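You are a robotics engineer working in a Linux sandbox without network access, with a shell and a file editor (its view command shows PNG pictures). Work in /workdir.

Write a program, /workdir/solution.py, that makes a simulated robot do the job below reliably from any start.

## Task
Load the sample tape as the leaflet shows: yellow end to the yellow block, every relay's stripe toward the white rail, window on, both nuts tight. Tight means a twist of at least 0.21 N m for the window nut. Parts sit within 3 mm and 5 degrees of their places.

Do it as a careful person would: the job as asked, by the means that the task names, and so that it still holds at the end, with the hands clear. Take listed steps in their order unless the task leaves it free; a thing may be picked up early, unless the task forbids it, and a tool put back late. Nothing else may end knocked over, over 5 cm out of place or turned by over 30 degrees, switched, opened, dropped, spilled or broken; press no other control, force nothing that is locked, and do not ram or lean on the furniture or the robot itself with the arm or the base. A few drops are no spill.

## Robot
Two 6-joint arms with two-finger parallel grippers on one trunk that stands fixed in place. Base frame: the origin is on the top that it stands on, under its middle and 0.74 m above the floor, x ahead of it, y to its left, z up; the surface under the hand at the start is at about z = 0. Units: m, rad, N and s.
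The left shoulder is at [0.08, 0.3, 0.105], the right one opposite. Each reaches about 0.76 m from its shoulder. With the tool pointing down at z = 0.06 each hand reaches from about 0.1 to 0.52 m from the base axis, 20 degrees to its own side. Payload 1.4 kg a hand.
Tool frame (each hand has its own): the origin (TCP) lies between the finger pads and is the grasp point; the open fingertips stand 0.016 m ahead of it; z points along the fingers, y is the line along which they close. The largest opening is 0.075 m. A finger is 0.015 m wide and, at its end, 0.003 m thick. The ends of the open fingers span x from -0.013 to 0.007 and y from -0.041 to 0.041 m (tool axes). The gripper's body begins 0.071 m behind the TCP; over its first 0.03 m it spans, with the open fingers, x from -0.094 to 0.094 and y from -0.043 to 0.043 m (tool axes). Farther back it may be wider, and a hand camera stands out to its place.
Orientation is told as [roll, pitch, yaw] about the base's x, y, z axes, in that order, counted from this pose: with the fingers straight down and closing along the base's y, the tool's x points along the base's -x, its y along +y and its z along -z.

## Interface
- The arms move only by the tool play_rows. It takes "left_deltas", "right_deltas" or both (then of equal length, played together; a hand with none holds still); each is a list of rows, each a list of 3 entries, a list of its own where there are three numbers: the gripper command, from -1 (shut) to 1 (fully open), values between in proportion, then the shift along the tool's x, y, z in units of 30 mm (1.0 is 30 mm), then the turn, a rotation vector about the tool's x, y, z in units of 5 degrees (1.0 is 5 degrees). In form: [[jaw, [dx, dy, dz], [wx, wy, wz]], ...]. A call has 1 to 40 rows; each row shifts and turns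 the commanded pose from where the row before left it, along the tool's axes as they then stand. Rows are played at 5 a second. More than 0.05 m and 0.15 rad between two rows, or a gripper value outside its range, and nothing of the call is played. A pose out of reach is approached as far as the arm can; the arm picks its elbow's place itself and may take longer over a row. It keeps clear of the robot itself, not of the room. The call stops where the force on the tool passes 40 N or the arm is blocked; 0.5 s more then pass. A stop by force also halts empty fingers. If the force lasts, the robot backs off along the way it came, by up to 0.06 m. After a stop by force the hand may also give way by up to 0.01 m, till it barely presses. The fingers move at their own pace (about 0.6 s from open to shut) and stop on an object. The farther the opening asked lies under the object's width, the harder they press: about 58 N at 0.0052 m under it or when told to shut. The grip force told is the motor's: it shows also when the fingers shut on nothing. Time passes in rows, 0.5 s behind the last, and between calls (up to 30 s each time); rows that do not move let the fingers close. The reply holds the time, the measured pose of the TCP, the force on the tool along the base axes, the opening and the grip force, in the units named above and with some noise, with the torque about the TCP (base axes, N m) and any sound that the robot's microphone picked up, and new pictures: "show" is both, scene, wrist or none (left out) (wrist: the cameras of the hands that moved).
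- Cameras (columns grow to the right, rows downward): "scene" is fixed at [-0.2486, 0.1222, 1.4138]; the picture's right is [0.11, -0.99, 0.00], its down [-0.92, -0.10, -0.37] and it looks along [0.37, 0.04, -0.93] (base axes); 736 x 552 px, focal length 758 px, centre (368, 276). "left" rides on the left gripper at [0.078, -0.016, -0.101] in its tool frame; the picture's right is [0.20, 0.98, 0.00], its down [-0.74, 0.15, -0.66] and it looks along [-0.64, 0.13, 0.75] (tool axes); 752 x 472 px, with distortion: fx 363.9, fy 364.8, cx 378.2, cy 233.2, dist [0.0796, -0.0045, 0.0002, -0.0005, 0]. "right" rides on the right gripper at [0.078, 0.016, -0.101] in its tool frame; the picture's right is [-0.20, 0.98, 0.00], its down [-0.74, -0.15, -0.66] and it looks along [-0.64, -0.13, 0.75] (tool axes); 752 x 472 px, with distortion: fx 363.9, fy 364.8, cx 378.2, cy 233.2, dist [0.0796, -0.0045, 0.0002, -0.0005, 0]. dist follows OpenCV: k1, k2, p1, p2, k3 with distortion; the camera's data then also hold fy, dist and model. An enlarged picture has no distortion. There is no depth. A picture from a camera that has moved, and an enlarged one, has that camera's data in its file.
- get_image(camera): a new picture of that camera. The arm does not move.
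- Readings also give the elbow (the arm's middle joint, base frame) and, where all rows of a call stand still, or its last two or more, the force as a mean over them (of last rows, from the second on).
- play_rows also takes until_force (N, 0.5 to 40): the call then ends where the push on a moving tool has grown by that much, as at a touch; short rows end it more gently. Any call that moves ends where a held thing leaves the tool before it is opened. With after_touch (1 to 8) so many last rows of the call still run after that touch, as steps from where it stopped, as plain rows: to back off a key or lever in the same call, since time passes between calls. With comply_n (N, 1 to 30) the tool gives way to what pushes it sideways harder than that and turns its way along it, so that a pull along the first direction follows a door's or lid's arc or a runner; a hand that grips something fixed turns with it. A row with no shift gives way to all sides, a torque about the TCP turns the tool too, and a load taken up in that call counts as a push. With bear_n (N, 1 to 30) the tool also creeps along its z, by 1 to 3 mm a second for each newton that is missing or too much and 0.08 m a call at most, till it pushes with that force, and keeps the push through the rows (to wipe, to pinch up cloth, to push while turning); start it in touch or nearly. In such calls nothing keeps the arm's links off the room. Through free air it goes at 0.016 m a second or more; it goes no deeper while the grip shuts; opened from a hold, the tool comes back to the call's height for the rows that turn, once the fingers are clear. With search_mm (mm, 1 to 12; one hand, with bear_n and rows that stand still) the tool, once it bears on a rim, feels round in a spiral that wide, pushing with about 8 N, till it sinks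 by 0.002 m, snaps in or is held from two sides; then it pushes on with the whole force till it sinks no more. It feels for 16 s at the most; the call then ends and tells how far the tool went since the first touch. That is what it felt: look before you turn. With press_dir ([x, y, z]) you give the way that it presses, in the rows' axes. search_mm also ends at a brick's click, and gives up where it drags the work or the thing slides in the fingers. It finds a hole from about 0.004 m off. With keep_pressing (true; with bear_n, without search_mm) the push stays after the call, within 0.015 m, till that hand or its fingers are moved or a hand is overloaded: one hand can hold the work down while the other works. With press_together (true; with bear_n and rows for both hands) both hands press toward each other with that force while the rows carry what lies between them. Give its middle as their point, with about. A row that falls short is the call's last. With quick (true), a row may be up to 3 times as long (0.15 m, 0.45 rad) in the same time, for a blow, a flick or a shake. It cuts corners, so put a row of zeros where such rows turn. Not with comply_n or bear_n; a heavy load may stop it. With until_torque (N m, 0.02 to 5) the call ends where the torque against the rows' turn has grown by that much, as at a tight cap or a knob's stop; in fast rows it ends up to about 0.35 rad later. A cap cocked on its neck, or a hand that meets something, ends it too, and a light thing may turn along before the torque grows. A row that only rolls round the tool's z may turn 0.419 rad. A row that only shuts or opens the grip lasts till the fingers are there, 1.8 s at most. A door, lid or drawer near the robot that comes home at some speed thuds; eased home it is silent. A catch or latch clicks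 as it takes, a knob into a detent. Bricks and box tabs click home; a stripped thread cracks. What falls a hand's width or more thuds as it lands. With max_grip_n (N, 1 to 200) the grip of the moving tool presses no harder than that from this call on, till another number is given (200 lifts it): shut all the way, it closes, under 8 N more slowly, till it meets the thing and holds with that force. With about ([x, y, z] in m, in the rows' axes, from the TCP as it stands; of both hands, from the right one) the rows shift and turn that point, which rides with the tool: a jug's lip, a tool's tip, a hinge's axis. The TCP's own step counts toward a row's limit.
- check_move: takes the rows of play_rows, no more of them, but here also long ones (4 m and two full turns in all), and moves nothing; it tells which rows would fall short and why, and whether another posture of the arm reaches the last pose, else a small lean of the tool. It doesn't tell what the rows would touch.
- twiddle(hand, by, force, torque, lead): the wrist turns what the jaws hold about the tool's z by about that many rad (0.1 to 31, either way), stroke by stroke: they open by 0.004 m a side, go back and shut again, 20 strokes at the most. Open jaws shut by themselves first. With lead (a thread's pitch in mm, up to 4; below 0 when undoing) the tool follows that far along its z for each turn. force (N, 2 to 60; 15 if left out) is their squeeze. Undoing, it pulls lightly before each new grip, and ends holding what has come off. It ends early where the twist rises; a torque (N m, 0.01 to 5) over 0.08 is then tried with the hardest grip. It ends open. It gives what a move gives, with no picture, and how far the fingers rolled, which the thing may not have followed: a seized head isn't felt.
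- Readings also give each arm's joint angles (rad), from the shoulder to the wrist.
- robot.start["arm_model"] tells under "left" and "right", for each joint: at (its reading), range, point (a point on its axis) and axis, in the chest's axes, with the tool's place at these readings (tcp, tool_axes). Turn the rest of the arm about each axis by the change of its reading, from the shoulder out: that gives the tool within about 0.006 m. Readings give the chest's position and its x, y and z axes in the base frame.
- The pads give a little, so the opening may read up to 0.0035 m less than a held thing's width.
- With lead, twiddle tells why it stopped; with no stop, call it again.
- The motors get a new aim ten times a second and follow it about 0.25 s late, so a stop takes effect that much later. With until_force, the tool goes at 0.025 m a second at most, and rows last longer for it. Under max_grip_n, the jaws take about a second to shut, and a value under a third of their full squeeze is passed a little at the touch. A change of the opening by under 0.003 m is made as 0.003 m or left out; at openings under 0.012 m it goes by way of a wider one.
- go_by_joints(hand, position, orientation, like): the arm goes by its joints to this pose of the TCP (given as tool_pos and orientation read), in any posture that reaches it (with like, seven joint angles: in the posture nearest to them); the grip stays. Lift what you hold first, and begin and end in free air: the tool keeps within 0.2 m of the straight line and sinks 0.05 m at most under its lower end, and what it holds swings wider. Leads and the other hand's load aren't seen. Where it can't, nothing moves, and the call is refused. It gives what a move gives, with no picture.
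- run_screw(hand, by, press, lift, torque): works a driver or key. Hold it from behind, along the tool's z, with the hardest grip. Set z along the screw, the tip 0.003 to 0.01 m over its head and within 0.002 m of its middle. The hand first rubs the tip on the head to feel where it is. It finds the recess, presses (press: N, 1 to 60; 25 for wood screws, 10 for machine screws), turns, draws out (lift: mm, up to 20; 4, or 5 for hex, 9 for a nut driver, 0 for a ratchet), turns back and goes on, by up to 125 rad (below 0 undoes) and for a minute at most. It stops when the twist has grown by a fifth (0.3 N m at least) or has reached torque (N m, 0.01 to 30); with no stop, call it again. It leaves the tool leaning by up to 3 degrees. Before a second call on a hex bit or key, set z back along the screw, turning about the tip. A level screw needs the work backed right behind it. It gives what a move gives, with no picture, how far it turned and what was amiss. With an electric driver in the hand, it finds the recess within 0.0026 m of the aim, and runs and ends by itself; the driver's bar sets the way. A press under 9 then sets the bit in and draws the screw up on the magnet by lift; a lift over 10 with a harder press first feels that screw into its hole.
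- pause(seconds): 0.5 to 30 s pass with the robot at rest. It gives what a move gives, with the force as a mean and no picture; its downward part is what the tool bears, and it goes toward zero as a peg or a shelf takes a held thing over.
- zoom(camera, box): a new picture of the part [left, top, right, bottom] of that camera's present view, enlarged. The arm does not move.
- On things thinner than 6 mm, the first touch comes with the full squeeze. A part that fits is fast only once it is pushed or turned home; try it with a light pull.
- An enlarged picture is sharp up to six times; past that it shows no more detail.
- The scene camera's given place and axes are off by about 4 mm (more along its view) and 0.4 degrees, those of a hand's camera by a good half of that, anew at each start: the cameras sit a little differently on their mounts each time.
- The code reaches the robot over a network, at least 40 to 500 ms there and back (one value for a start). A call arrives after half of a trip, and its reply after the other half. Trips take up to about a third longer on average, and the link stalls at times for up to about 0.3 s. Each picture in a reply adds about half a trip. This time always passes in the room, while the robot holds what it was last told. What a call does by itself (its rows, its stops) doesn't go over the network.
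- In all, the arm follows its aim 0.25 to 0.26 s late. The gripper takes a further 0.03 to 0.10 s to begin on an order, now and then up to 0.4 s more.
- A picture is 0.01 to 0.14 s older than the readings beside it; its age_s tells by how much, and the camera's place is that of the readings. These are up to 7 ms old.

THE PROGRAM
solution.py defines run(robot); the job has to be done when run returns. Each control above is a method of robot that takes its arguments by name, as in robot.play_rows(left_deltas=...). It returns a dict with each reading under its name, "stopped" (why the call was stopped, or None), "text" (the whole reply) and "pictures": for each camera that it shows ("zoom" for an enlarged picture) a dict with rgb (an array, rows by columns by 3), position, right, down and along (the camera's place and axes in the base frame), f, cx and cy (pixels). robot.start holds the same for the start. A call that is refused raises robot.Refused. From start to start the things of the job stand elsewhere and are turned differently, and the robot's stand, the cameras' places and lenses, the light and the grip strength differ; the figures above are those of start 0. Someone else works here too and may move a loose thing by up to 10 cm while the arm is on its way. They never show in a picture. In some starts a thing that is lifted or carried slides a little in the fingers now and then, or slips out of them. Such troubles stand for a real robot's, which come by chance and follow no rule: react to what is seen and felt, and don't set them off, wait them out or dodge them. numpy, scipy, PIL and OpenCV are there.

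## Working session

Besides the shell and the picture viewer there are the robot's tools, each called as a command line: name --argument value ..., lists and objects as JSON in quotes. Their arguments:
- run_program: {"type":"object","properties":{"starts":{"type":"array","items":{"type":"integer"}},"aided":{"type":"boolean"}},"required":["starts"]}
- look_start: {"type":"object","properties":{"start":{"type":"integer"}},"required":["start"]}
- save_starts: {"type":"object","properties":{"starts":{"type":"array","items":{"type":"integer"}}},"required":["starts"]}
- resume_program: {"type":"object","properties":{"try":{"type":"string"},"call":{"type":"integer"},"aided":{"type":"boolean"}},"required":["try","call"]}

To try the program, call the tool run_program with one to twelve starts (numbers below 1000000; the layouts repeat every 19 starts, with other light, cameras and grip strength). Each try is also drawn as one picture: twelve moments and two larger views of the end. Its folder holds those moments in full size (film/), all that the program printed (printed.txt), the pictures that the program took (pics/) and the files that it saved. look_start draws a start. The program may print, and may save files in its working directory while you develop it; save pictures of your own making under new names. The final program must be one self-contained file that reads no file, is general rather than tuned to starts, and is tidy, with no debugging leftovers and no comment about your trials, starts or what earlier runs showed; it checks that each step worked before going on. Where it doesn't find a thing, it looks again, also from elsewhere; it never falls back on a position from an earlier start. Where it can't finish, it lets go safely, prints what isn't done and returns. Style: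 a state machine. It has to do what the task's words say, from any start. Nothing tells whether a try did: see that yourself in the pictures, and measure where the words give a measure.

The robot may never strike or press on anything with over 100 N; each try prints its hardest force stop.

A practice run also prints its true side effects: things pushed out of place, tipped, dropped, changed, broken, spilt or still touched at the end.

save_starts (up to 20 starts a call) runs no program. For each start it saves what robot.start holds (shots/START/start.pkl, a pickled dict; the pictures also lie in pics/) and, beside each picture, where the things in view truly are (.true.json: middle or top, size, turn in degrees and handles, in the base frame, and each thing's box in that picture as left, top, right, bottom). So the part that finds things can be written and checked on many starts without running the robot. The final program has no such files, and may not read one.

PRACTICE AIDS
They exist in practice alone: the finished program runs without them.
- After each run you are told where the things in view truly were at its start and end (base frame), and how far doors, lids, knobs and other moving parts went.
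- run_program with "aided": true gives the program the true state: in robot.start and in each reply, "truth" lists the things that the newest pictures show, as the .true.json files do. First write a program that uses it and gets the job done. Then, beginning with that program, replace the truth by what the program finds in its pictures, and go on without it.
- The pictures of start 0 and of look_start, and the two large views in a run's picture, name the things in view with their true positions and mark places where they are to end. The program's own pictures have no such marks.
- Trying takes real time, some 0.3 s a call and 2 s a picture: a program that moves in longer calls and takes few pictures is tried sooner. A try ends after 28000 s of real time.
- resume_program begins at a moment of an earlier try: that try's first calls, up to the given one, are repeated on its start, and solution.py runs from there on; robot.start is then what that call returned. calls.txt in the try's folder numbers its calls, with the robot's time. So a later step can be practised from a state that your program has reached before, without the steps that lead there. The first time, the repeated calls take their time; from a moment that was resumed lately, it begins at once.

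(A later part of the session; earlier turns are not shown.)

```bash
cd /workdir; ls; wc -l src/*.py; cat build.sh; cat src/job.py
```

```text
build.sh
old
pics
runs
shots
solution.py
src
start0
tmp
   302 src/arm.py
    45 src/dev.py
    29 src/devlog.py
    31 src/exp1.py
    35 src/exp2.py
    29 src/exp3.py
    40 src/exp4.py
    36 src/exp5.py
    72 src/exp6.py
    42 src/exp_arm.py
    52 src/hand.py
   125 src/hunt.py
   494 src/job.py
   152 src/kin.py
   165 src/parts.py
   109 src/plan.py
   125 src/rec.py
   289 src/vis.py
     6 src/x1.py
     0 src/x2.py
    46 src/x3.py
    16 src/x4.py
    21 src/x5.py
    11 src/x6.py
  2272 total
#!/bin/bash
cd /workdir/src; cat kin.py vis.py parts.py hand.py rec.py arm.py plan.py $(ls hunt.py 2>/dev/null) job.py devlog.py dev.py "$@" > ../solution.py; python -m pyflakes ../solution.py 2>/dev/null; python -c "import ast;ast.parse(open('../solution.py').read())"


# ---------------------------------------------------------------- the job

WORK_RADIUS = 0.68                 # about the jig, where parts are looked for
TOUCH = 3.0                        # N
SNUG, TIGHT, ENOUGH = 0.2, 0.45, 0.3   # N m as read at the wrist, whose friction adds up to 0.09 to the nut's twist


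class Job:
    """The state machine: each state is a method that returns the next one."""

    def __init__(self, robot):
        self.robot, self.room = robot, Room()
        self.arms = [Arm(robot, side, self.room) for side in ("left", "right")]
        self.jig = Thing(JIG, np.eye(4))
        self.seats = leaflet_steps(self.jig)
        self.seat, self.arm, self.thing, self.plan = self.seats[0], None, None, None
        self.surveys, self.pictures, self.sightings, self.eyes = 0, [], [], []
        self.missed, self.leads = [], []   # where the thing in hand was searched for, and the poses that are still to be inspected

    def run(self, state):
        while state and self.seat.patience:
            self.seat.patience -= 1
            LOG("state", name=state.__name__)
            try:
                state = state()
            except Trouble as trouble:
                LOG("trouble", text=str(trouble))
                print("Trying again after this:", trouble)
                state = self.recover
        self.retire()

    # ---- helpers

    @property
    def due(self):
        return next((seat for seat in self.seats if not seat.done), None)

    def use(self, arm):
        """One arm works at a time while the other is parked."""
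        for other in self.arms:
            if other is not arm and self.arm in (None, other):
                other.travel(PARKED)
        self.arm = arm

    def loose(self, kind):
        seated = [seat.thing for seat in self.seats]
        return [thing for thing in self.room.things if thing.kind is kind and thing not in seated]

    def beside(self, thing):
        """The things near a thing that may hide parts of it."""
        return [other for other in self.room.things[1:] if other is not thing
                and length(other.place - thing.place) < (other.kind.size + thing.kind.size) / 2 + 0.04]

    def view(self, place, distances):
        """Brings a hand's camera to a clear view of a place, from another side than lately."""
        arms = sorted(self.arms, key=lambda arm: length(place - arm.kin.base) - 0.1 * (arm is self.arm))
        for arm in [self.arm] if self.arm.held else arms:
            arm.jaw = 0.0 if arm.held else FULL_OPENING
            q, eyes, cramped = arm.viewpoints(place, distances)
            if len(q):
                slant = np.arccos(unit(eyes - place)[:, 2])
                cost = cramped + 2 * np.abs(slant - 27 * DEG) + 0.4 * np.abs(q - arm.q).max(1) + 4 * length(eyes - place)
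                best = np.argmin(cost + sum(np.exp(-length(eyes - eye) / 0.06) for eye in self.eyes[-4:]))
                self.eyes.append(eyes[best])
                self.use(arm)
                return arm.travel(q[best])
        raise Trouble("there is no clear view of %s" % place.round(2))

    def view_thing(self):
        """Brings a camera to the thing in hand; of the strip, the yellow end has to be in view."""
        thing = self.thing
        self.view(carry(thing.pose, -0.05 * EX * (thing.kind is STRIP)), (0.19, 0.23, 0.28) if thing.kind.small else (0.26, 0.33))

    def close_up(self):
        if self.arm.held:
            self.thing.pose = self.arm.pose @ self.arm.in_hand
        return self.arm.look(self.thing.place, 0.09 if self.thing.kind.small else 0.3)

    def feel(self, picture):
        """Finds how the held thing sits in the fingers, where it may have slid or swung."""
        arm, thing = self.arm, self.thing
        options = dict(others=self.beside(thing), lit=False, slack=(3 * MM, MM, 3 * MM, DEG, 3 * DEG, DEG), axes=arm.in_hand[:3, :3])
        guesses = picture.tool @ spin(EY, DEG * np.array([0, -5, 5, -11, 11, -18, 18]), PAD) @ arm.in_hand
        fit = refine(picture, thing.kind, guesses[0], 1.5, **options)
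        if fit.score < 0.88 * thing.score:
            fit = best_fit(picture, thing.kind, [fit.pose] + [slid(picture, thing.kind, guess, 8) for guess in guesses], 3, **options)
        LOG("fit", kind=thing.kind.tag, pose=fit.pose, score=fit.score, step="held", off=twist(inverse(picture.tool) @ fit.pose @ self.plan.grip), others=[(o.kind.tag, o.pose) for o in self.beside(thing)])
        if fit.score < thing.kind.belief - 0.1:
            raise Trouble("the %s is not seen in the fingers" % thing.kind.name)
        if thing.distance:
            fit.pose[:3, 3] = picture.eye + thing.distance * unit(fit.pose[:3, 3] - picture.eye)
        thing.pose, thing.score, arm.in_hand = fit.pose, fit.score, inverse(picture.tool) @ fit.pose

    def let_go(self):
        arm = self.arm
        self.thing.pose = arm.pose @ arm.in_hand
        arm.fingers(arm.opening + 0.009)
        arm.held = None
        arm.rise()

    def lift_clear(self):
        if self.arm.pose[2, 3] < 0.11:
            with suppress(Trouble):
                self.arm.rise()

    def place_jig(self, pose):
        """Moves the jig, and what is seated in it, to where it was seen."""
        self.jig.pose = pose
        for seat in self.seats:
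            if seat.thing:
                seat.thing.pose = seat.poses()[0]

    def doubt_strip(self):
        """Fingers that work in the strip can drag it, so it has to be checked again."""
        strip = self.seat.base
        if self.seat.kind is RELAY and strip.done:
            strip.done, self.jig.kind = False, JIG
            self.room.things.append(strip.thing)

    def find_jig(self):
        """Finds the jig, and the strip if a relay is to go into it, in the camera's whole view. False if it is not there."""
        picture, jig, others = self.arm.look(), self.jig, self.beside(self.jig)
        flat = shift(jig.place * [1, 1, 0]) @ spin(EZ, heading(jig.pose))
        guesses = [flat] + [slid(picture, jig.kind, flat @ spin(EZ, a * DEG), 11, others) for a in (0, -2, 2)]
        fit = best_fit(picture, jig.kind, guesses, 4, others, slack=(5 * MM, 5 * MM, 1.5 * MM, 0.3 * DEG, 0.3 * DEG, 2 * DEG))
        LOG("fit", kind=jig.kind.tag, pose=fit.pose, score=fit.score, step="wide", others=[(o.kind.tag, o.pose) for o in others])
        if fit.score > jig.kind.belief:
            self.place_jig(fit.pose)
            self.find_pockets(picture, MM)
        return fit.score > jig.kind.belief

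    def find_pockets(self, picture, play):
        """Finds where the strip lies within the play that the jig gives it."""
        if self.thing.kind is RELAY:
            strip = self.seat.base
            slack = (play, play, 0.1 * MM, 0.05 * DEG, 0.05 * DEG, play / 0.15)
            fit = refine(picture, STRIP, strip.pose, 2 * play / MM, [self.thing], slack=slack)
            LOG("fit", kind="STRIP", pose=fit.pose, score=fit.score, step="pockets", off=twist(inverse(self.jig.pose) @ fit.pose), others=[("RELAY", self.thing.pose)])
            if fit.score > 0.3:
                strip.thing.pose = fit.pose

    def over(self, height):
        """The tool's pose that has the held thing so high over its seat."""
        return self.seat.poses(height)[self.plan.twin] @ inverse(self.arm.in_hand)

    def deepest(self):
        """The height over its seat down to which the fingers can take the held thing."""
        heights = np.arange(self.seat.release, self.seat.entry, 0.0005)
        tips = carry(np.array([self.over(height) for height in heights])[:, None], hand_points(self.arm.opening)[0])
        return heights[self.room.gap(tips, [self.thing]).min(1) > 2 * MM].min(initial=self.seat.entry)

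    def sight(self, anchor):
        """Finds the held thing and its seat in one picture; returns how high over its place the thing's foot is at most."""
        picture = self.close_up()
        self.feel(picture)
        kind, others, slack = self.jig.kind, self.beside(self.jig), np.array([0.7 * MM, 0.7 * MM, 0.2 * MM, 0.06 * DEG, 0.06 * DEG, 0.2 * DEG])
        near = refine(picture, kind, anchor, 2, others, slack=slack)
        far = refine(picture, kind, slid(picture, kind, anchor, 9, others), 2, others, slack=3 * slack)
        fit = far if far.score > near.score + 0.05 else near
        LOG("fit", kind=kind.tag, pose=fit.pose, score=fit.score, step="site", off=twist(inverse(anchor) @ fit.pose), others=[(o.kind.tag, o.pose) for o in others])
        self.place_jig(fit.pose)
        self.find_pockets(picture, 0.5 * MM)
        LOG("miss", off=twist(inverse(self.seat.poses()[self.plan.twin]) @ self.thing.pose))
        return self.seat.misfit(self.thing.pose)[1]

    # ---- states: looking over the table

    def survey(self):
        """Sweeps each hand's camera over the table and finds the jig in the pictures."""
        jig, body, calibrated = self.jig, self.room.things[:1], self.jig in self.room.things
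        self.surveys, self.pictures, self.sightings, self.thing, self.plan = self.surveys + 1, [], [], None, None
        for arm in self.arms:
            self.use(arm)
            arm.jaw = FULL_OPENING
            for sweep in SWEEPS - DEG * np.array([(self.surveys - 1) % 3 * 8, 0, 0, 0, 0, 0]):
                pictures = [arm.travel(q) or arm.look() for q in sweep]
                if not calibrated and len(self.pictures) % SWEEPS[..., 0].size == 0:
                    arm.find_mount(pictures)
                for _, guess in hunt(pictures, jig.kind, 0, body, 1, within(AHEAD, 0.45)):
                    self.sightings += filter(None, (sighting(picture, jig.kind, guess, body) for picture in pictures))
                self.pictures += pictures
        if len(self.sightings) < 2:
            raise Trouble("the jig is not in sight")
        best = max(self.sightings, key=lambda fit: fit.score * fit.count).pose
        self.sightings = [fit for fit in self.sightings if agree(fit.pose, best)]
        self.place_jig(shift(best[:3, 3] * [1, 1, 0]) @ spin(EZ, heading(best)))
        return self.take_stock if calibrated else self.gauge

    def gauge(self):
        """Finds how far each arm's readings are off, by looking at the jig from postures that differ as much as possible."""
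        jig, room = self.jig, self.room
        self.recalibrate()
        room.things[1:] = [jig] + find_leaflet(self.pictures, room.things[:1])
        for arm in self.arms[::-1]:
            self.use(arm)
            q, eyes, cramped = arm.viewpoints(jig.place + 0.03 * EZ, (0.22, 0.3, 0.4))
            q, used = q[(cramped == 0) & (unit(eyes - jig.place)[:, 2] > 0.6)], [SWEEPS[0, 0]]
            wanted = len(self.sightings) + 6
            while len(self.sightings) < wanted and len(used) <= min(len(q), 10):
                novelty = np.min([length((q - other) * [1, 1, 1, 1.5, 1.5, 0.6]) for other in used], 0)
                used.append(q[np.argmax(novelty)])
                arm.travel(used[-1])
                fit = spot(arm.look(), jig, room.things[:1])
                LOG("gauge", seen=bool(fit), score=fit and fit.score, off=fit and twist(inverse(jig.pose) @ fit.pose))
                if fit and agree(fit.pose, jig.pose):
                    self.sightings.append(fit)
                    calibrate(self.arms, self.sightings, jig)
        self.recalibrate()
        return self.take_stock

    def recalibrate(self):
        calibrate(self.arms, self.sightings, self.jig)
        for picture in self.pictures:
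            picture.arm.register(picture)

    def take_stock(self):
        """Finds the leaflet, and as many parts of each kind as are still needed, in the pictures of the survey."""
        room, seated = self.room, [seat.thing for seat in self.seats]
        room.things[2:] = [thing for thing in room.things if thing in seated] + find_leaflet(self.pictures, room.things[:2])
        for kind in (STRIP, WINDOW, RELAY, NUT):
            needed = sum(seat.kind is kind and not seat.thing for seat in self.seats)
            if needed:
                room.things += find_parts(self.pictures, kind, room, self.jig.place, WORK_RADIUS, self.surveys > 1)[:needed]
        self.pictures, self.sightings = [], []
        return self.choose

    def search(self):
        """Looks round the place where a thing is missed, twice at most, and has the likeliest places inspected in turn."""
        thing, room, pictures = self.thing, self.room, []
        room.things.remove(thing)
        if not self.leads and len(self.missed) < 2:
            self.missed.append(thing.place)
            for _ in range(3):
                self.view(self.missed[0], (0.3, 0.36))
                pictures.append(self.arm.look())
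            self.leads = [found.pose for found in find_parts(pictures, thing.kind, room, self.missed[0], 0.2, True)[:3]]
        if not self.leads:
            return self.choose
        thing.pose = self.leads.pop(0)
        room.things.append(thing)
        return self.inspect

    def seek_jig(self):
        """Looks round the place where the jig is missed."""
        jig, others = self.jig, [thing for thing in self.room.things if thing.kind in (BODY, LEAFLET)]
        for _ in range(4):
            self.view(jig.place + 0.03 * EZ, (0.3, 0.36))
            fit = spot(self.arm.look(), jig, others)
            if fit:
                LOG("fit", kind=jig.kind.tag, pose=fit.pose, score=fit.score, step="seek", others=[])
                self.place_jig(fit.pose)
                return self.bring if self.arm.held else self.choose
        raise Trouble("the jig is not where it was")

    # ---- states: fetching a part

    def choose(self):
        """Takes up the leaflet's next step, with a part that is near the jig and has given the least trouble."""
        if not self.due:
            return None
        self.seat = seat = self.due
        parts = sorted(self.loose(seat.kind), key=lambda thing: length(thing.place - self.jig.place) + len(thing.spoiled) // 2)
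        self.thing, self.plan, self.missed, self.leads = seat.thing or next(iter(parts), None), None, [], []
        return self.check if seat.thing else self.inspect if self.thing else self.survey

    def inspect(self):
        thing = self.thing
        self.view_thing()
        fit = recognise(self.close_up(), thing, self.beside(thing))
        LOG("fit", kind=thing.kind.tag, pose=fit.pose, score=fit.score, step="inspect", others=[(o.kind.tag, o.pose) for o in self.beside(thing)])
        if fit.score < thing.kind.belief:
            self.room.blanks.append(thing.place)
            return self.search
        thing.pose, self.missed, self.leads = fit.pose, [], []
        if self.seat.holds(fit.pose) and any(apart(fit.pose, twin)[1] < 20 * DEG for twin in self.seat.poses()):
            self.seat.thing = thing
        return self.approach if self.seat is self.due and not self.seat.thing else self.choose

    def approach(self):
        """Plans a grip, brings the hand before the thing and makes sure that it is still there."""
        thing = self.thing
        self.plan = plan = Plan(self.arms, thing, self.seat)
        LOG("plan", side=plan.arm.side, choice=plan.choice, cost=plan.cost, rest=plan.rest)
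        if np.isinf(plan.cost):
            raise Trouble("no hand can take the %s" % thing.kind.name)
        self.use(plan.arm)
        plan.arm.jaw = plan.width + FINGER_ROOM
        plan.arm.travel(thing.pose @ plan.grip @ BACK_OFF)
        fit = recognise(self.close_up(), thing, self.beside(thing), anew=False)
        LOG("fit", kind=thing.kind.tag, pose=fit.pose, score=fit.score, step="approach", others=[(o.kind.tag, o.pose) for o in self.beside(thing)])
        if fit.score < thing.kind.belief:
            thing.spoiled.append(plan.choice)
            return self.inspect if len(thing.spoiled) % 2 else self.search
        pose = min(fit.pose @ thing.kind.twins, key=lambda twin: apart(twin, thing.pose)[1])
        distance, angle = apart(pose, thing.pose)
        thing.pose = pose
        return self.grasp if distance < 0.012 and angle < 17 * DEG else self.approach

    def grasp(self):
        arm, thing, kind = self.arm, self.thing, self.thing.kind
        goal = thing.pose @ self.plan.grip
        arm.glide(goal @ shift(-0.018 * EZ))
        most = arm.push + 3 * TOUCH
        for back in (0.009, 0.003, 0, 0, 0, 0):
            arm.follow(goal @ shift(-back * EZ))
            miss = arm.miss(goal)
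            LOG("step", off=np.r_[miss[:3], 0, 0, miss[3]], push=arm.push)
            if arm.push > most:
                raise Trouble("the fingers meet something at the %s" % kind.name)
            if not back and length(miss[:2]) < 1.5 * MM and -MM < miss[2] < 3.5 * MM:
                break
        arm.fingers(0.0, max_grip_n=200)
        arm.in_hand = inverse(arm.pose) @ thing.pose
        LOG("closed", opening=arm.opening, width=self.plan.width, off=twist(arm.in_hand @ self.plan.grip))
        if not -0.005 < arm.opening - self.plan.width < 0.003:
            raise Trouble("the %s is not between the fingers" % kind.name)
        arm.held, arm.in_hand[1, 3], thing.score, thing.distance = thing, 0, np.inf, None
        arm.rise()
        self.feel(self.close_up())
        return self.bring if self.plan.rest is None else self.set_down

    def set_down(self):
        """Puts the thing down on the table, to take it anew."""
        arm = self.arm
        goal = self.plan.rest @ self.plan.grip
        goal[2, 3] -= self.thing.kind.foot(goal @ arm.in_hand)
        arm.travel(LIFT @ goal)
        arm.glide(shift(0.016 * EZ) @ goal)
        arm.sink(shift(-0.005 * EZ) @ goal, arm.push + TOUCH)
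        self.let_go()
        self.thing.pose, self.plan, self.thing.spoiled = levelled(self.thing.pose), None, []
        return self.inspect

    # ---- states: seating a part

    def bring(self):
        """Carries the thing to the jig, and looks at that from beside the seat, where the thing does not hide it."""
        arm, across = self.arm, self.jig.pose[:3, 1]
        above = self.over(max(self.seat.entry + 0.015, 0.07 - self.thing.kind.foot(self.seat.poses()[0])))
        across = across * np.sign(across @ rotate(above, arm.mount[:3, 3]))
        views = shift(np.outer((-0.05, 0.07, -0.03, 0), across)) @ above
        views = views[np.isfinite(arm.strain(views)) & (arm.spare(views) > 0.005)]
        if not len(views):
            raise Trouble("this grip does not reach the place of %s" % self.seat.name)
        arm.travel(views[0])
        self.feel(self.close_up())
        return self.insert if self.find_jig() else self.seek_jig

    def insert(self):
        """Lowers the thing through the rim of its seat, rubbing it in if it catches there, and on as far as the fingers go."""
        arm, seat, thing, anchor = self.arm, self.seat, self.thing, self.jig.pose
        for _ in range(5):
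            if np.isinf(arm.strain(self.over(seat.entry))) or self.deepest() > seat.entry - 0.003:
                break
            arm.glide(self.over(seat.entry + 0.022))
            arm.glide(self.over(seat.entry + 0.012))
            most = arm.push + TOUCH
            arm.sink(self.over(seat.entry + 0.005), most + TOUCH)
            most = (most + arm.push + TOUCH) / 2
            self.sight(anchor)
            arm.sink(self.over(seat.entry + 0.0015), most, thing.kind.size)
            through = arm.work_in(self.over(max(seat.entry - 0.0065, self.deepest() + 0.0015)), most, seat.rubs)
            above = self.sight(anchor) - seat.entry
            if through and above < -0.002:
                arm.sink(self.over(self.deepest()), most)
                LOG("miss", off=twist(inverse(self.seat.poses()[self.plan.twin]) @ arm.pose @ arm.in_hand))
                self.let_go()
                seat.thing, thing.pose = thing, seat.poses()[0]
                self.doubt_strip()
                return self.choose
            if thing.kind.small and not through:
                # It stands on the rim, and that tells its distance from the camera better than its size in a picture does.
                sight = carry(arm.pose, arm.mount[:3, 3]) - thing.place
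                thing.distance = length(sight) * (1 + (above - MM) / sight[2])
                LOG("range", above=above, distance=thing.distance, was=length(sight))
        raise Trouble("%s does not go into its place" % seat.name)

    def check(self):
        """Looks whether the thing sits as it should; if not, it counts as loose again."""
        seat, thing = self.seat, self.seat.thing
        self.thing, kind = thing, thing.kind
        for _ in range(3):
            self.view_thing()
            if not self.find_jig():
                return self.seek_jig
            picture, others = self.close_up(), self.beside(thing)
            guesses = seat.poses()[0] @ shift(np.outer(np.arange(-12, 13, 4), MM * (EZ if kind is NUT else EX)))
            fit = best_fit(picture, kind, guesses, 2.5, others, slack=[3 * MM] * 3 + [DEG, DEG, 3 * DEG])
            right_way = kind is not STRIP or yellow_ends(picture, fit.pose, others)[0] > 0.3
            LOG("fit", kind=kind.tag, pose=fit.pose, score=fit.score, step="check", off=twist(inverse(seat.poses()[0]) @ fit.pose), right_way=right_way, others=[(o.kind.tag, o.pose) for o in others])
            if fit.score > kind.belief and seat.holds(fit.pose) and right_way:
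                if kind is NUT and not (seat.tight and seat.misfit(fit.pose)[1] < 0.005):
                    return self.tighten
                if seat.whole:
                    self.jig.kind = seat.whole
                    self.room.things.remove(thing)
                seat.done = True
                return self.choose
        seat.thing, seat.tight = None, False
        for other in self.seats:
            other.done &= other.base is not seat
        raise Trouble("%s does not sit in its place" % seat.name)

    def stroke(self, arm):
        """The tool's poses for the longest clockwise turn that an arm can give the nut."""
        arm.jaw = NUT.widths[0] + FINGER_ROOM
        poses = self.seat.poses(-0.002)[0] @ spin(EZ, np.arange(90) * -8 * DEG) @ frame(TOOL_DOWN) @ shift(-TIP[2] * EZ)
        fine = (arm.strain(poses) < 0.5) & (arm.strain(LIFT @ poses) < 0.55) & (arm.spare(poses, self.thing) > 0.003)
        return poses[max(np.split(np.arange(len(poses)), np.flatnonzero(~fine)), key=len)[1:]]

    def pull(self):
        """Turns the gripped nut on in small steps till it is tight or the fingers slide round it; returns the twist reached."""
        arm, twists = self.arm, [0, 0]
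        while len(twists) < 16 and np.mean(twists[-2:]) <= TIGHT:
            arm.play([arm.aim @ spin(EZ, 2 * DEG)])
            twists.append(arm.twist)
        LOG("pull", twists=np.round(twists[2:], 2).tolist())
        return np.convolve(twists, [0.5, 0.5]).max()

    def tighten(self):
        """Turns the nut down in strokes until the twist rises, then on in small steps to its full twist."""
        arm, stroke = max(((arm, self.stroke(arm)) for arm in self.arms), key=lambda pair: len(pair[1]) + 8 * (pair[0] is self.arm))
        if len(stroke) < 6:
            raise Trouble("no hand can turn %s" % self.seat.name)
        self.use(arm)
        self.plan, aims, wide = None, arm.kin.tool(arm.joints(stroke)), arm.jaw
        arm.travel(LIFT @ stroke[0])
        snug, pulls = False, []
        for left in range(500 // len(stroke), -1, -1):
            arm.glide(stroke[0])
            arm.follow(stroke[0])
            arm.fingers(0.0, max_grip_n=200)
            LOG("stroke", left=left, opening=arm.opening, off=np.r_[arm.miss(stroke[0])[:3], 0, 0, 0], n=len(stroke))
            if abs(arm.opening - NUT.widths[0]) > 0.005:
                raise Trouble("the nut is not between the fingers")
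            if snug or not left:
                pulls.append(self.pull())
                snug = pulls[-1] > ENOUGH
            else:
                snug = not arm.play(aims, until_torque=SNUG)
            arm.fingers(wide)
            self.seat.tight = max(pulls, default=0) > ENOUGH
            if self.seat.tight and (max(pulls) > TIGHT or len(pulls) > 2):
                break
            here = np.argmin(length(arm.joints(stroke) - arm.q))
            arm.play(aims[here::-1][::2], quick=True)
        arm.rise()
        return self.check

    # ---- states: when something is amiss

    def recover(self):
        """Takes the hand out of the way, puts down what it still holds, and has the step taken up again."""
        arm = self.arm
        self.seat.mishaps += 1
        self.doubt_strip()
        if arm.held and arm.opening > self.plan.width / 2:
            return self.put_aside
        arm.fingers(min(max(arm.jaw, arm.opening + 0.012), FULL_OPENING))
        if arm.held:
            self.thing.pose = levelled(arm.pose @ arm.in_hand)
            self.thing.pose[2, 3] -= self.thing.kind.foot(self.thing.pose)
        lost, arm.held = arm.held, None
        self.lift_clear()
        if self.plan:
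            self.thing.spoiled.append(self.plan.choice)
        if lost:
            return self.search
        if self.seat.mishaps % 2 == 0:
            arm.travel(PARKED)
        return self.choose if self.thing and self.seat.mishaps % 4 else self.survey

    def put_aside(self):
        arm, (_, yaw, pitch) = self.arm, self.plan.choice
        self.lift_clear()
        rests = resting_poses(self.arms, self.thing)
        costs = efforts(arm, self.thing, rests)[:, yaw, pitch] + lean(rests)
        if not np.isfinite(costs).any():
            raise Trouble("there is no room to put the %s down" % self.thing.kind.name)
        self.plan.rest = rests[np.argmin(costs)]
        return self.set_down

    def retire(self):
        """Puts down what is still held, takes the hands clear and tells what is not done."""
        with suppress(Trouble):
            if self.arm.held:
                self.put_aside()()
        with suppress(Trouble):
            self.arm.fingers(FULL_OPENING)
            self.arm.travel(PARKED)
        undone = [seat.name for seat in self.seats if not seat.done]
        print("Not done: " + ", ".join(undone) + "." if undone else "The tape is loaded, the window is on and both nuts are tight.")
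```

```bash
cd /workdir; cat src/kin.py src/vis.py
```

```text
from contextlib import suppress
from functools import lru_cache, reduce

import cv2
import numpy as np
from numpy.lib.stride_tricks import sliding_window_view
from scipy.optimize import least_squares
from scipy.spatial.transform import Rotation

# ---------------------------------------------------------------- geometry
# Poses are 4 x 4 matrices. The helpers also take stacks of vectors and of poses.

EX, EY, EZ = np.eye(3)
MM, DEG = 0.001, np.pi / 180
TOOL_DOWN = np.diag([-1.0, 1.0, -1.0])


def length(v):
    return np.linalg.norm(v, axis=-1)


def unit(v):
    return np.asarray(v, float) / np.maximum(length(v), 1e-12)[..., None]


def dot(a, b):
    return (a * b).sum(-1)


def wrap(angle):
    return (angle + np.pi) % (2 * np.pi) - np.pi


def around(angle):
    return np.stack([np.cos(angle), np.sin(angle), 0.0 * angle], -1)


def angle_about(axis, a, b):
    return np.arctan2(dot(axis, np.cross(a, b)), dot(a, b) - dot(a, axis) * dot(b, axis))


def frame(R=np.eye(3), p=(0, 0, 0)):
    p = np.asarray(p, float)
    T = np.zeros(np.broadcast_shapes(R.shape[:-2], p.shape[:-1]) + (4, 4))
    T[..., :3, :3], T[..., :3, 3], T[..., 3, 3] = R, p, 1
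    return T


def shift(p):
    return frame(p=p)


def spin(axis, angle, point=(0, 0, 0)):
    """A turn about an axis through a point."""
    vector = np.asarray(angle, float)[..., None] * axis
    R = Rotation.from_rotvec(vector.reshape(-1, 3)).as_matrix().reshape(vector.shape + (3,))
    return frame(R, point - rotate(R, point))


def rotate(T, vectors):
    R, vectors = T[..., :3, :3], np.asarray(vectors, float)
    return vectors @ R.T if R.ndim == 2 else np.einsum("...ij,...j->...i", R, vectors)


def carry(T, points):
    return rotate(T, points) + T[..., :3, 3]


def inverse(T):
    R = np.swapaxes(T[..., :3, :3], -1, -2)
    return frame(R, -rotate(R, T[..., :3, 3]))


def twist(T):
    return np.r_[T[:3, 3], Rotation.from_matrix(T[:3, :3]).as_rotvec()]


def untwist(step):
    return frame(cv2.Rodrigues(np.array(step[3:], float))[0], step[:3])


def between(A, B, share):
    return A @ untwist(share * twist(inverse(A) @ B))


def apart(A, B):
    """Distance and angle between two poses."""
    step = twist(inverse(A) @ B)
    return length(step[:3]), length(step[3:])


def offset(A, B):
    """The shift and the turn about the vertical from one pose to another."""
    return np.r_[B[:3, 3] - A[:3, 3], twist(B @ inverse(A))[5]]


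def lean(T):
    """The angle between a pose's z axis and the vertical."""
    return np.arccos(np.clip(T[..., 2, 2], -1, 1))


def heading(T):
    return np.arctan2(T[..., 1, 0], T[..., 0, 0])


class Kinematics:
    """One arm: a vertical joint, three parallel ones, and two that meet in the wrist."""
    USED = [0, 1, 3, 4, 5, 6]

    def __init__(self, model, chest):
        self.q0 = np.array(model["at"])[self.USED]
        self.low, self.high = np.array(model["range"])[self.USED].T
        self.points = np.array(model["point"])[self.USED] + chest
        self.axes = unit(np.array(model["axis"])[self.USED])
        self.tool0 = frame(Rotation.from_matrix(np.array(model["tool_axes"]).T).as_matrix(), model["tcp"] + chest)
        p, a = self.points, self.axes
        along = np.linalg.lstsq(np.column_stack([a[4], -a[5]]), p[5] - p[4], rcond=None)[0]
        self.wrist0 = p[4] + along[0] * a[4]
        self.base = p[0] * [1, 1, 0]

    def links(self, q):
        links = [np.eye(4)]
        for k in range(6):
            links.append(links[-1] @ spin(self.axes[k], q[..., k] - self.q0[k], self.points[k]))
        return links[1:]

    def tool(self, q):
        return self.links(q)[-1] @ self.tool0

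    def joints(self, T):
        """Joint angles for a tool pose, without regard to their ranges. Too far away, the elbow is straight."""
        p, a, n = self.points, self.axes, self.axes[1]
        moved = T @ inverse(self.tool0)
        d1 = angle_about(a[0], self.wrist0 - p[0], carry(moved, self.wrist0) - p[0])
        d1 = wrap(self.q0[0] + d1) - self.q0[0]
        moved = spin(a[0], -d1, p[0]) @ moved
        roll = rotate(moved, a[5])
        pitch = angle_about(n, a[4], np.sign(a[4] @ np.cross(n, a[5])) * np.cross(n, roll))
        pitched = spin(n, pitch)
        reach = carry(moved, self.wrist0) - rotate(pitched, self.wrist0 - p[3]) - p[1]
        upper, fore = p[2] - p[1], p[3] - p[2]
        l1, l2, l3 = (length(np.cross(n, v)) for v in (upper, fore, reach))
        bend = angle_about(n, upper, fore)
        d3 = np.sign(bend) * np.arccos(np.clip((l3 * l3 - l1 * l1 - l2 * l2) / (2 * l1 * l2), -1, 1)) - bend
        d2 = angle_about(n, upper + rotate(spin(n, d3), fore), reach)
        d5 = angle_about(a[4], a[5], rotate(inverse(pitched), roll))
        d6 = angle_about(a[5], a[4], rotate(inverse(pitched @ spin(a[4], d5)) @ moved, a[4]))
        return self.q0 + np.stack([d1, d2, d3, wrap(pitch - d2 - d3), d5, d6], -1)

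    def margin(self, q):
        """How far the joint that is nearest to an end of its range is from it."""
        return np.minimum(q - self.low, self.high - q).min(-1)


# ---------------------------------------------------------------- pictures and the shapes in them

WARM, PALE, DARK, BLUE = range(4)


def ramp(value, low, high):
    return np.clip((value - low) / (high - low), 0, 1)


def camera_pose(data):
    axes = np.column_stack([data["right"], data["down"], data["along"]])
    return frame(Rotation.from_matrix(axes).as_matrix(), data["position"])


def sample(image, pixels):
    pixels = np.asarray(pixels, np.float32)
    flat = pixels.reshape(len(pixels), -1, 2)
    values = cv2.remap(image, flat[..., 0], flat[..., 1], cv2.INTER_LINEAR, borderMode=cv2.BORDER_REPLICATE)
    return values.reshape(pixels.shape[:-1] + image.shape[2:])


def directions(tone, spread=3):
    """For each of eight directions, how much of an edge lies across it at or next to each pixel."""
    gx, gy = cv2.Sobel(tone, -1, 1, 0) / 4, cv2.Sobel(tone, -1, 0, 1) / 4
    xx, xy, yy = (product @ np.ones(3, np.float32) for product in (gx * gx, gx * gy, gy * gy))
    strength, angle = (xx + yy) / (xx + yy + 0.15 ** 2), 0.5 * np.arctan2(2 * xy, xx - yy)
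    layers = (strength * ((np.cos(angle - k * np.pi / 8) ** 2) ** 2) ** 2 for k in range(8))
    return np.array([cv2.GaussianBlur(cv2.dilate(layer, np.ones((spread, spread))), (0, 0), 0.8) for layer in layers], np.float32)


def direction_index(across):
    return np.round(np.arctan2(across[..., 1], across[..., 0]) * 8 / np.pi).astype(int) % 8


class Picture:
    """A picture without distortion, with the place of its camera."""

    def __init__(self, data):
        self.rgb, self.pose = data["rgb"], camera_pose(data)
        self.f, self.centre = data["f"], np.array([data["cx"], data["cy"]]) - 0.5
        self.height, self.width = self.rgb.shape[:2]
        self.hidden = np.zeros((self.height, self.width), np.uint8)

    @property
    @lru_cache(6)
    def tone(self):
        return cv2.GaussianBlur(np.log(self.rgb.astype(np.float32) + 40), (0, 0), 0.7)

    @lru_cache(3)
    def layers(self, shrink):
        return directions(cv2.resize(self.tone, None, fx=1 / shrink, fy=1 / shrink, interpolation=cv2.INTER_AREA))

    @property
    @lru_cache(3)
    def colours(self):
        """How orange or yellow, how white, how black and how blue each pixel is. Glare pales orange; shade greys white."""
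        r, g, b = cv2.split(cv2.GaussianBlur(self.rgb.astype(np.float32), (0, 0), 0.7))
        least, most = np.minimum(np.minimum(r, g), b), np.maximum(np.maximum(r, g), b)
        return cv2.merge([ramp((r - b) / (r + 15) + 0.1 * ramp(r, 170, 220), 0.27, 0.42) * ramp((r + 5) / (g + 5), 0.88, 0.98),
                          (0.4 * ramp(least, 25, 45) + 0.6 * ramp(least, 90, 210)) * ramp(least / (most + 1), 0.7, 0.82),
                          ramp(most, 90, 40), ramp((b - r) / (b + 15), 0.25, 0.45) * ramp((b + 5) / (g + 5), 1.05, 1.25)])

    @property
    def eye(self):
        return self.pose[:3, 3]

    def scale(self, point):
        """Pixels to a millimetre at a point."""
        return MM * self.f / length(point - self.eye)

    def pixels(self, points):
        """Pixels of points that are given in the camera's axes."""
        return self.centre + self.f * points[..., :2] / np.maximum(points[..., 2:], 1e-3)

    def project(self, points):
        return self.pixels(carry(inverse(self.pose), points))

    def rays(self, pixels):
        xy = (np.asarray(pixels, float) - self.centre) / self.f
        return rotate(self.pose, np.concatenate([xy, np.ones_like(xy[..., :1])], -1))

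    def at_height(self, pixels, z):
        rays = self.rays(pixels)
        return self.eye + rays * (z - self.eye[2]) / np.minimum(rays[..., 2:], -1e-3)

    def shows(self, pixels, border=3):
        u, v = np.moveaxis(np.round(pixels).astype(int), -1, 0)
        inside = (u >= border) & (v >= border) & (u < self.width - border) & (v < self.height - border)
        return inside & (self.hidden[np.clip(v, 0, self.height - 1), np.clip(u, 0, self.width - 1)] == 0)

    def sees(self, points, others=()):
        """Which of the points are in view and not behind one of the other things."""
        seen = self.shows(self.project(points)) & (dot(points - self.eye, self.pose[:3, 2]) > 0.02)
        for other in others:
            seen &= ~other.hides(points, self.eye)
        return seen

    def hiding(self, points, others):
        """Those of the other things that hide one of the points."""
        return [other for other in others if other.hides(points, self.eye).any()]

    def swung(self, pose, step):
        """The pose turned about the camera so that it appears shifted by so many pixels."""
        pixel = self.project(pose[:3, 3])
        return spin(np.cross(unit(self.rays(pixel)), unit(self.rays(pixel + step))), 1.0, self.eye) @ pose


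class Shape:
    """A part's edges (points with the two faces that meet there), coloured spots and convex solids, drawn up in mm."""

    def __init__(self, spacing):
        self.spacing, self.rows, self.paints, self.solids = spacing, [], [], []

    def edge(self, a, b, n1, n2=None, weight=1.0, smooth=False):
        a, b = np.asarray(a, float), np.asarray(b, float)
        count = max(1, int(round(length(b - a) / self.spacing)))
        for s in (np.arange(count) + 0.5) / count:
            self.rows.append(np.r_[MM * (a + s * (b - a)), unit(b - a), n1, n1 if n2 is None else n2, smooth, weight])

    def outline(self, corners, normal, weight=1.0):
        for a, b in zip(corners, corners[1:] + corners[:1]):
            self.edge(a, b, normal, weight=weight)

    def patch(self, x0, x1, y0, y1, z, weight=1.0):
        self.outline([(x0, y0, z), (x1, y0, z), (x1, y1, z), (x0, y1, z)], EZ, weight)

    def paint(self, low, high, normal, colour, present=1, spacing=None):
        """A flat field, between two corners, that has a colour or lacks it."""
        size = np.subtract(high, low)
        counts = np.maximum(np.round(np.abs(size) / (spacing or 2 * self.spacing)), 1).astype(int)
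        area = np.prod(np.abs(size[size != 0])) / counts.prod()
        for cell in np.ndindex(*counts):
            self.paints.append(np.r_[MM * (low + size * (np.array(cell) + 0.5) / counts), normal, colour, present, area])

    def block(self, low, high):
        self.solids.append((np.vstack([np.eye(3), -np.eye(3)]), MM * np.r_[np.maximum(low, high), -np.minimum(low, high)]))

    def box(self, low, high, bevel=0.0, foot=0.3, weight=1.0, solid=True):
        low, high = np.minimum(low, high), np.maximum(low, high)
        ends = {-1: low + bevel, 1: high - bevel}
        if solid:
            self.block(low + bevel / 2, high - bevel / 2)
        for k in range(3):
            i, j = (k + 1) % 3, (k + 2) % 3
            for si, sj in ((-1, -1), (-1, 1), (1, -1), (1, 1)):
                a = np.zeros(3)
                a[i], a[j] = ends[si][i], ends[sj][j]
                b = a.copy()
                a[k], b[k] = ends[-1][k], ends[1][k]
                n1, n2 = si * np.eye(3)[i], sj * np.eye(3)[j]
                share = weight * (foot if (n1 + n2)[2] < 0 else 1.0)
                if share and bevel:
                    for n in (n1, n2):
                        self.edge(a + bevel * n, b + bevel * n, n, unit(n1 + n2), share)
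                elif share:
                    self.edge(a, b, n1, n2, share)

    def ring(self, x, y, z, radius, face1, face2, weight=1.0):
        """A circle between two faces, each given by the outward and the upward part of its normal."""
        count = max(12, int(round(2 * np.pi * radius / self.spacing)))
        for out in around(np.arange(count) * 2 * np.pi / count):
            normals = [unit(r * out + h * EZ) for r, h in (face1, face2)]
            self.rows.append(np.r_[MM * (np.array([x, y, z]) + radius * out), np.cross(EZ, out), normals[0], normals[1], 0, weight])

    def lathe(self, x, y, profile, weights):
        """A round body from its (radius, height) points, lowest first, with a weight for the circle at each."""
        faces = [(0, -1)] + [(z1 - z0, r0 - r1) for (r0, z0), (r1, z1) in zip(profile, profile[1:])] + [(0, 1)]
        for k, (radius, z) in enumerate(profile):
            if weights[k]:
                self.ring(x, y, z, radius, faces[k], faces[k + 1], weights[k])
        step, axis, sides = np.pi / 24, np.array([x, y, 0]), around(np.arange(12) * np.pi / 6)
        for (r0, z0), (r1, z1) in zip(profile, profile[1:]):
            if r0 == r1:
                for a in np.arange(48) * step:
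                    p = axis + r0 * around(a)
                    self.edge(p + z0 * EZ, p + z1 * EZ, around(a - step / 2), around(a + step / 2), smooth=True)
                self.solids.append((np.vstack([sides, EZ, -EZ]), MM * np.r_[sides @ axis + 0.95 * r0, z1, -z0]))

    def add(self, other, offset):
        """Takes in another shape at an offset in metres."""
        self.rows += [np.r_[row[:3] + offset, row[3:]] for row in other.rows]
        self.solids += [(normals, offsets + normals @ offset) for normals, offsets in other.solids]
        return self.finish()

    def finish(self):
        rows, paints = np.array(self.rows), np.array(self.paints).reshape(-1, 9)
        self.points, self.tangents, self.n1, self.n2 = (rows[:, i:i + 3] for i in (0, 3, 6, 9))
        self.smooth, self.weight = rows[:, 12] > 0, rows[:, 13]
        self.spots, self.spot_normals = paints[:, :3], paints[:, 3:6]
        self.colour, self.present, self.area = paints[:, 6].astype(int), paints[:, 7], paints[:, 8]
        self.low, self.high = self.points.min(0), self.points.max(0)
        return self

    def gap(self, points):
        """About how far each point is from the solids; below zero inside one."""
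        return np.min([(points @ normals.T - offsets).max(-1) for normals, offsets in self.solids], 0)

    def covers(self, points, eye):
        """Which of the points lie behind one of the solids, seen from the eye."""
        sight, distance, middle = unit(eye - points), length(eye - points), (self.low + self.high) / 2
        covered = length(np.cross(middle - eye, sight)) < 0.6 * length(self.high - self.low)
        points, sight, distance, behind = points[covered], sight[covered], distance[covered], False
        for normals, offsets in self.solids:
            rate, room = normals @ sight.T, offsets[:, None] - 1e-4 - normals @ points.T
            t = room / np.where(np.abs(rate) < 1e-9, 1e-9, rate)
            behind |= np.maximum(np.where(rate < 0, t, 0).max(0), 0) < np.where(rate >= 0, t, distance).min(0)
        covered[covered] = behind
        return covered

    def visible(self, eye):
        """Indices of the edge points that can be seen from the eye."""
        d1, d2 = dot(self.n1, eye - self.points), dot(self.n2, eye - self.points)
        index = np.flatnonzero((d1 * d2 < 0) | ((d1 > 0) & ~self.smooth))
        return index[~self.covers(self.points[index], eye)]

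    def colouring(self, picture, pose, others=()):
        """The area in square mm that each coloured spot shows, and the colours that the picture has there."""
        eye, spots = carry(inverse(pose), picture.eye), carry(pose, self.spots)
        areas = self.area * np.maximum(dot(self.spot_normals, unit(eye - self.spots)), 0) * picture.sees(spots, others)
        return areas, sample(picture.colours, picture.project(spots))


class Edges:
    """The edge points of a shape as one picture should show them."""

    def __init__(self, picture, shape, pose, others=()):
        self.picture, self.seen = picture, inverse(picture.pose) @ pose
        index = shape.visible(inverse(self.seen)[:3, 3])
        self.index = index[picture.sees(carry(pose, shape.points[index]), others)]
        self.points, self.weight = shape.points[self.index], shape.weight[self.index]
        self.local = carry(self.seen, self.points)
        self.pixels = picture.pixels(self.local)
        self.along = unit(picture.pixels(carry(self.seen, self.points + 1e-4 * shape.tangents[self.index])) - self.pixels)
        self.across = self.along[:, ::-1] * [-1, 1]

    def match(self, reach):
        """For each point, the offset to the likeliest edge within reach pixels and the trust in it."""
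        line = self.pixels[:, None] + np.arange(-reach - 2, reach + 3)[None, :, None] * self.across[:, None]
        tone = sum(sample(self.picture.tone, line + s * self.along[:, None]) for s in (-1.5, 0, 1.5)) / 3
        strength = length(tone[:, 2:] - tone[:, :-2])
        left, mid, right = strength[:, :-2], strength[:, 1:-1], strength[:, 2:]
        steps = np.arange(-reach, reach + 1)
        trust = np.where((mid >= left) & (mid > right), mid ** 2 / (mid ** 2 + 0.1 ** 2), 0)
        best = np.argmax(trust * mid ** 0.4 * np.exp(-0.5 * (steps / (0.6 * reach)) ** 2), 1)
        left, mid, right, trust = (a[np.arange(len(best)), best] for a in (left, mid, right, trust))
        return steps[best] + np.clip(0.5 * (right - left) / np.maximum(2 * mid - left - right, 1e-6), -0.5, 0.5), trust

    def slopes(self):
        """Pixels across each edge for a shift and a turn of the shape in its own axes."""
        (x, y, z), (nx, ny) = self.local.T, self.across.T
        push = (self.picture.f / z)[:, None] * np.column_stack([nx, ny, -(nx * x + ny * y) / z]) @ self.seen[:3, :3]
        return np.hstack([push, np.cross(self.points, push)])

    def slide(self, reach, shrink):
        """The shift, within reach pixels, that lays the points best on the picture's edges, and how well they lie."""
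        if len(self.index) < 10:
            return np.zeros(2), 0.0
        n = int(reach / shrink) + 1
        layers = np.pad(self.picture.layers(shrink), ((0, 0), (n, n + 1), (n, n + 1)), constant_values=0.15)
        total = np.zeros((2 * n + 1, 2 * n + 1), np.float32)
        for k, (u, v), weight in zip(direction_index(self.across), ((self.pixels + 0.5) / shrink).astype(int), self.weight):
            total += weight * layers[k, v:v + 2 * n + 1, u:u + 2 * n + 1]
        v, u = np.unravel_index(np.argmax(total), total.shape)
        return shrink * np.array([u - n, v - n], float), total[v, u] / self.weight.sum()


class Fit:
    """The pose near a guess in which a shape's edges lie best on the edges in the pictures; its score goes from 0 to 1."""

    def __init__(self, pictures, shape, guess, reaches, slack=(0.02,) * 3 + (0.3,) * 3, axes=np.eye(3), others=()):
        scaled = np.kron(np.eye(2), axes) / np.array(slack)[:, None]
        pose, prior = guess, scaled.T @ scaled
        self.pose, self.score, self.bonus, self.count, self.information = guess, 0.0, 0.0, 0, prior
        for reach in reaches:
            views = [edges for edges in (Edges(picture, shape, pose, others) for picture in pictures) if len(edges.index) > 3]
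            if not views:
                return
            offset, trust = map(np.concatenate, zip(*(edges.match(reach) for edges in views)))
            slopes, weight = np.vstack([edges.slopes() for edges in views]), np.concatenate([edges.weight for edges in views])
            drift, step, width = twist(inverse(guess) @ pose), np.zeros(6), 0.35 * reach
            for _ in range(4):
                w = weight * trust / (1 + ((offset - slopes @ step) / width) ** 2) ** 2 / (4 * width ** 2 + 2)
                information = slopes.T @ (slopes * w[:, None]) + prior
                step = np.linalg.solve(information, slopes.T @ (w * offset) - prior @ drift)
            pose = pose @ untwist(step)
        self.pose, self.count, self.information = pose, len(offset), information
        self.score = float(weight @ (trust * np.exp(-0.5 * ((offset - slopes @ step) / (0.6 * reaches[-1])) ** 2)) / weight.sum())
```

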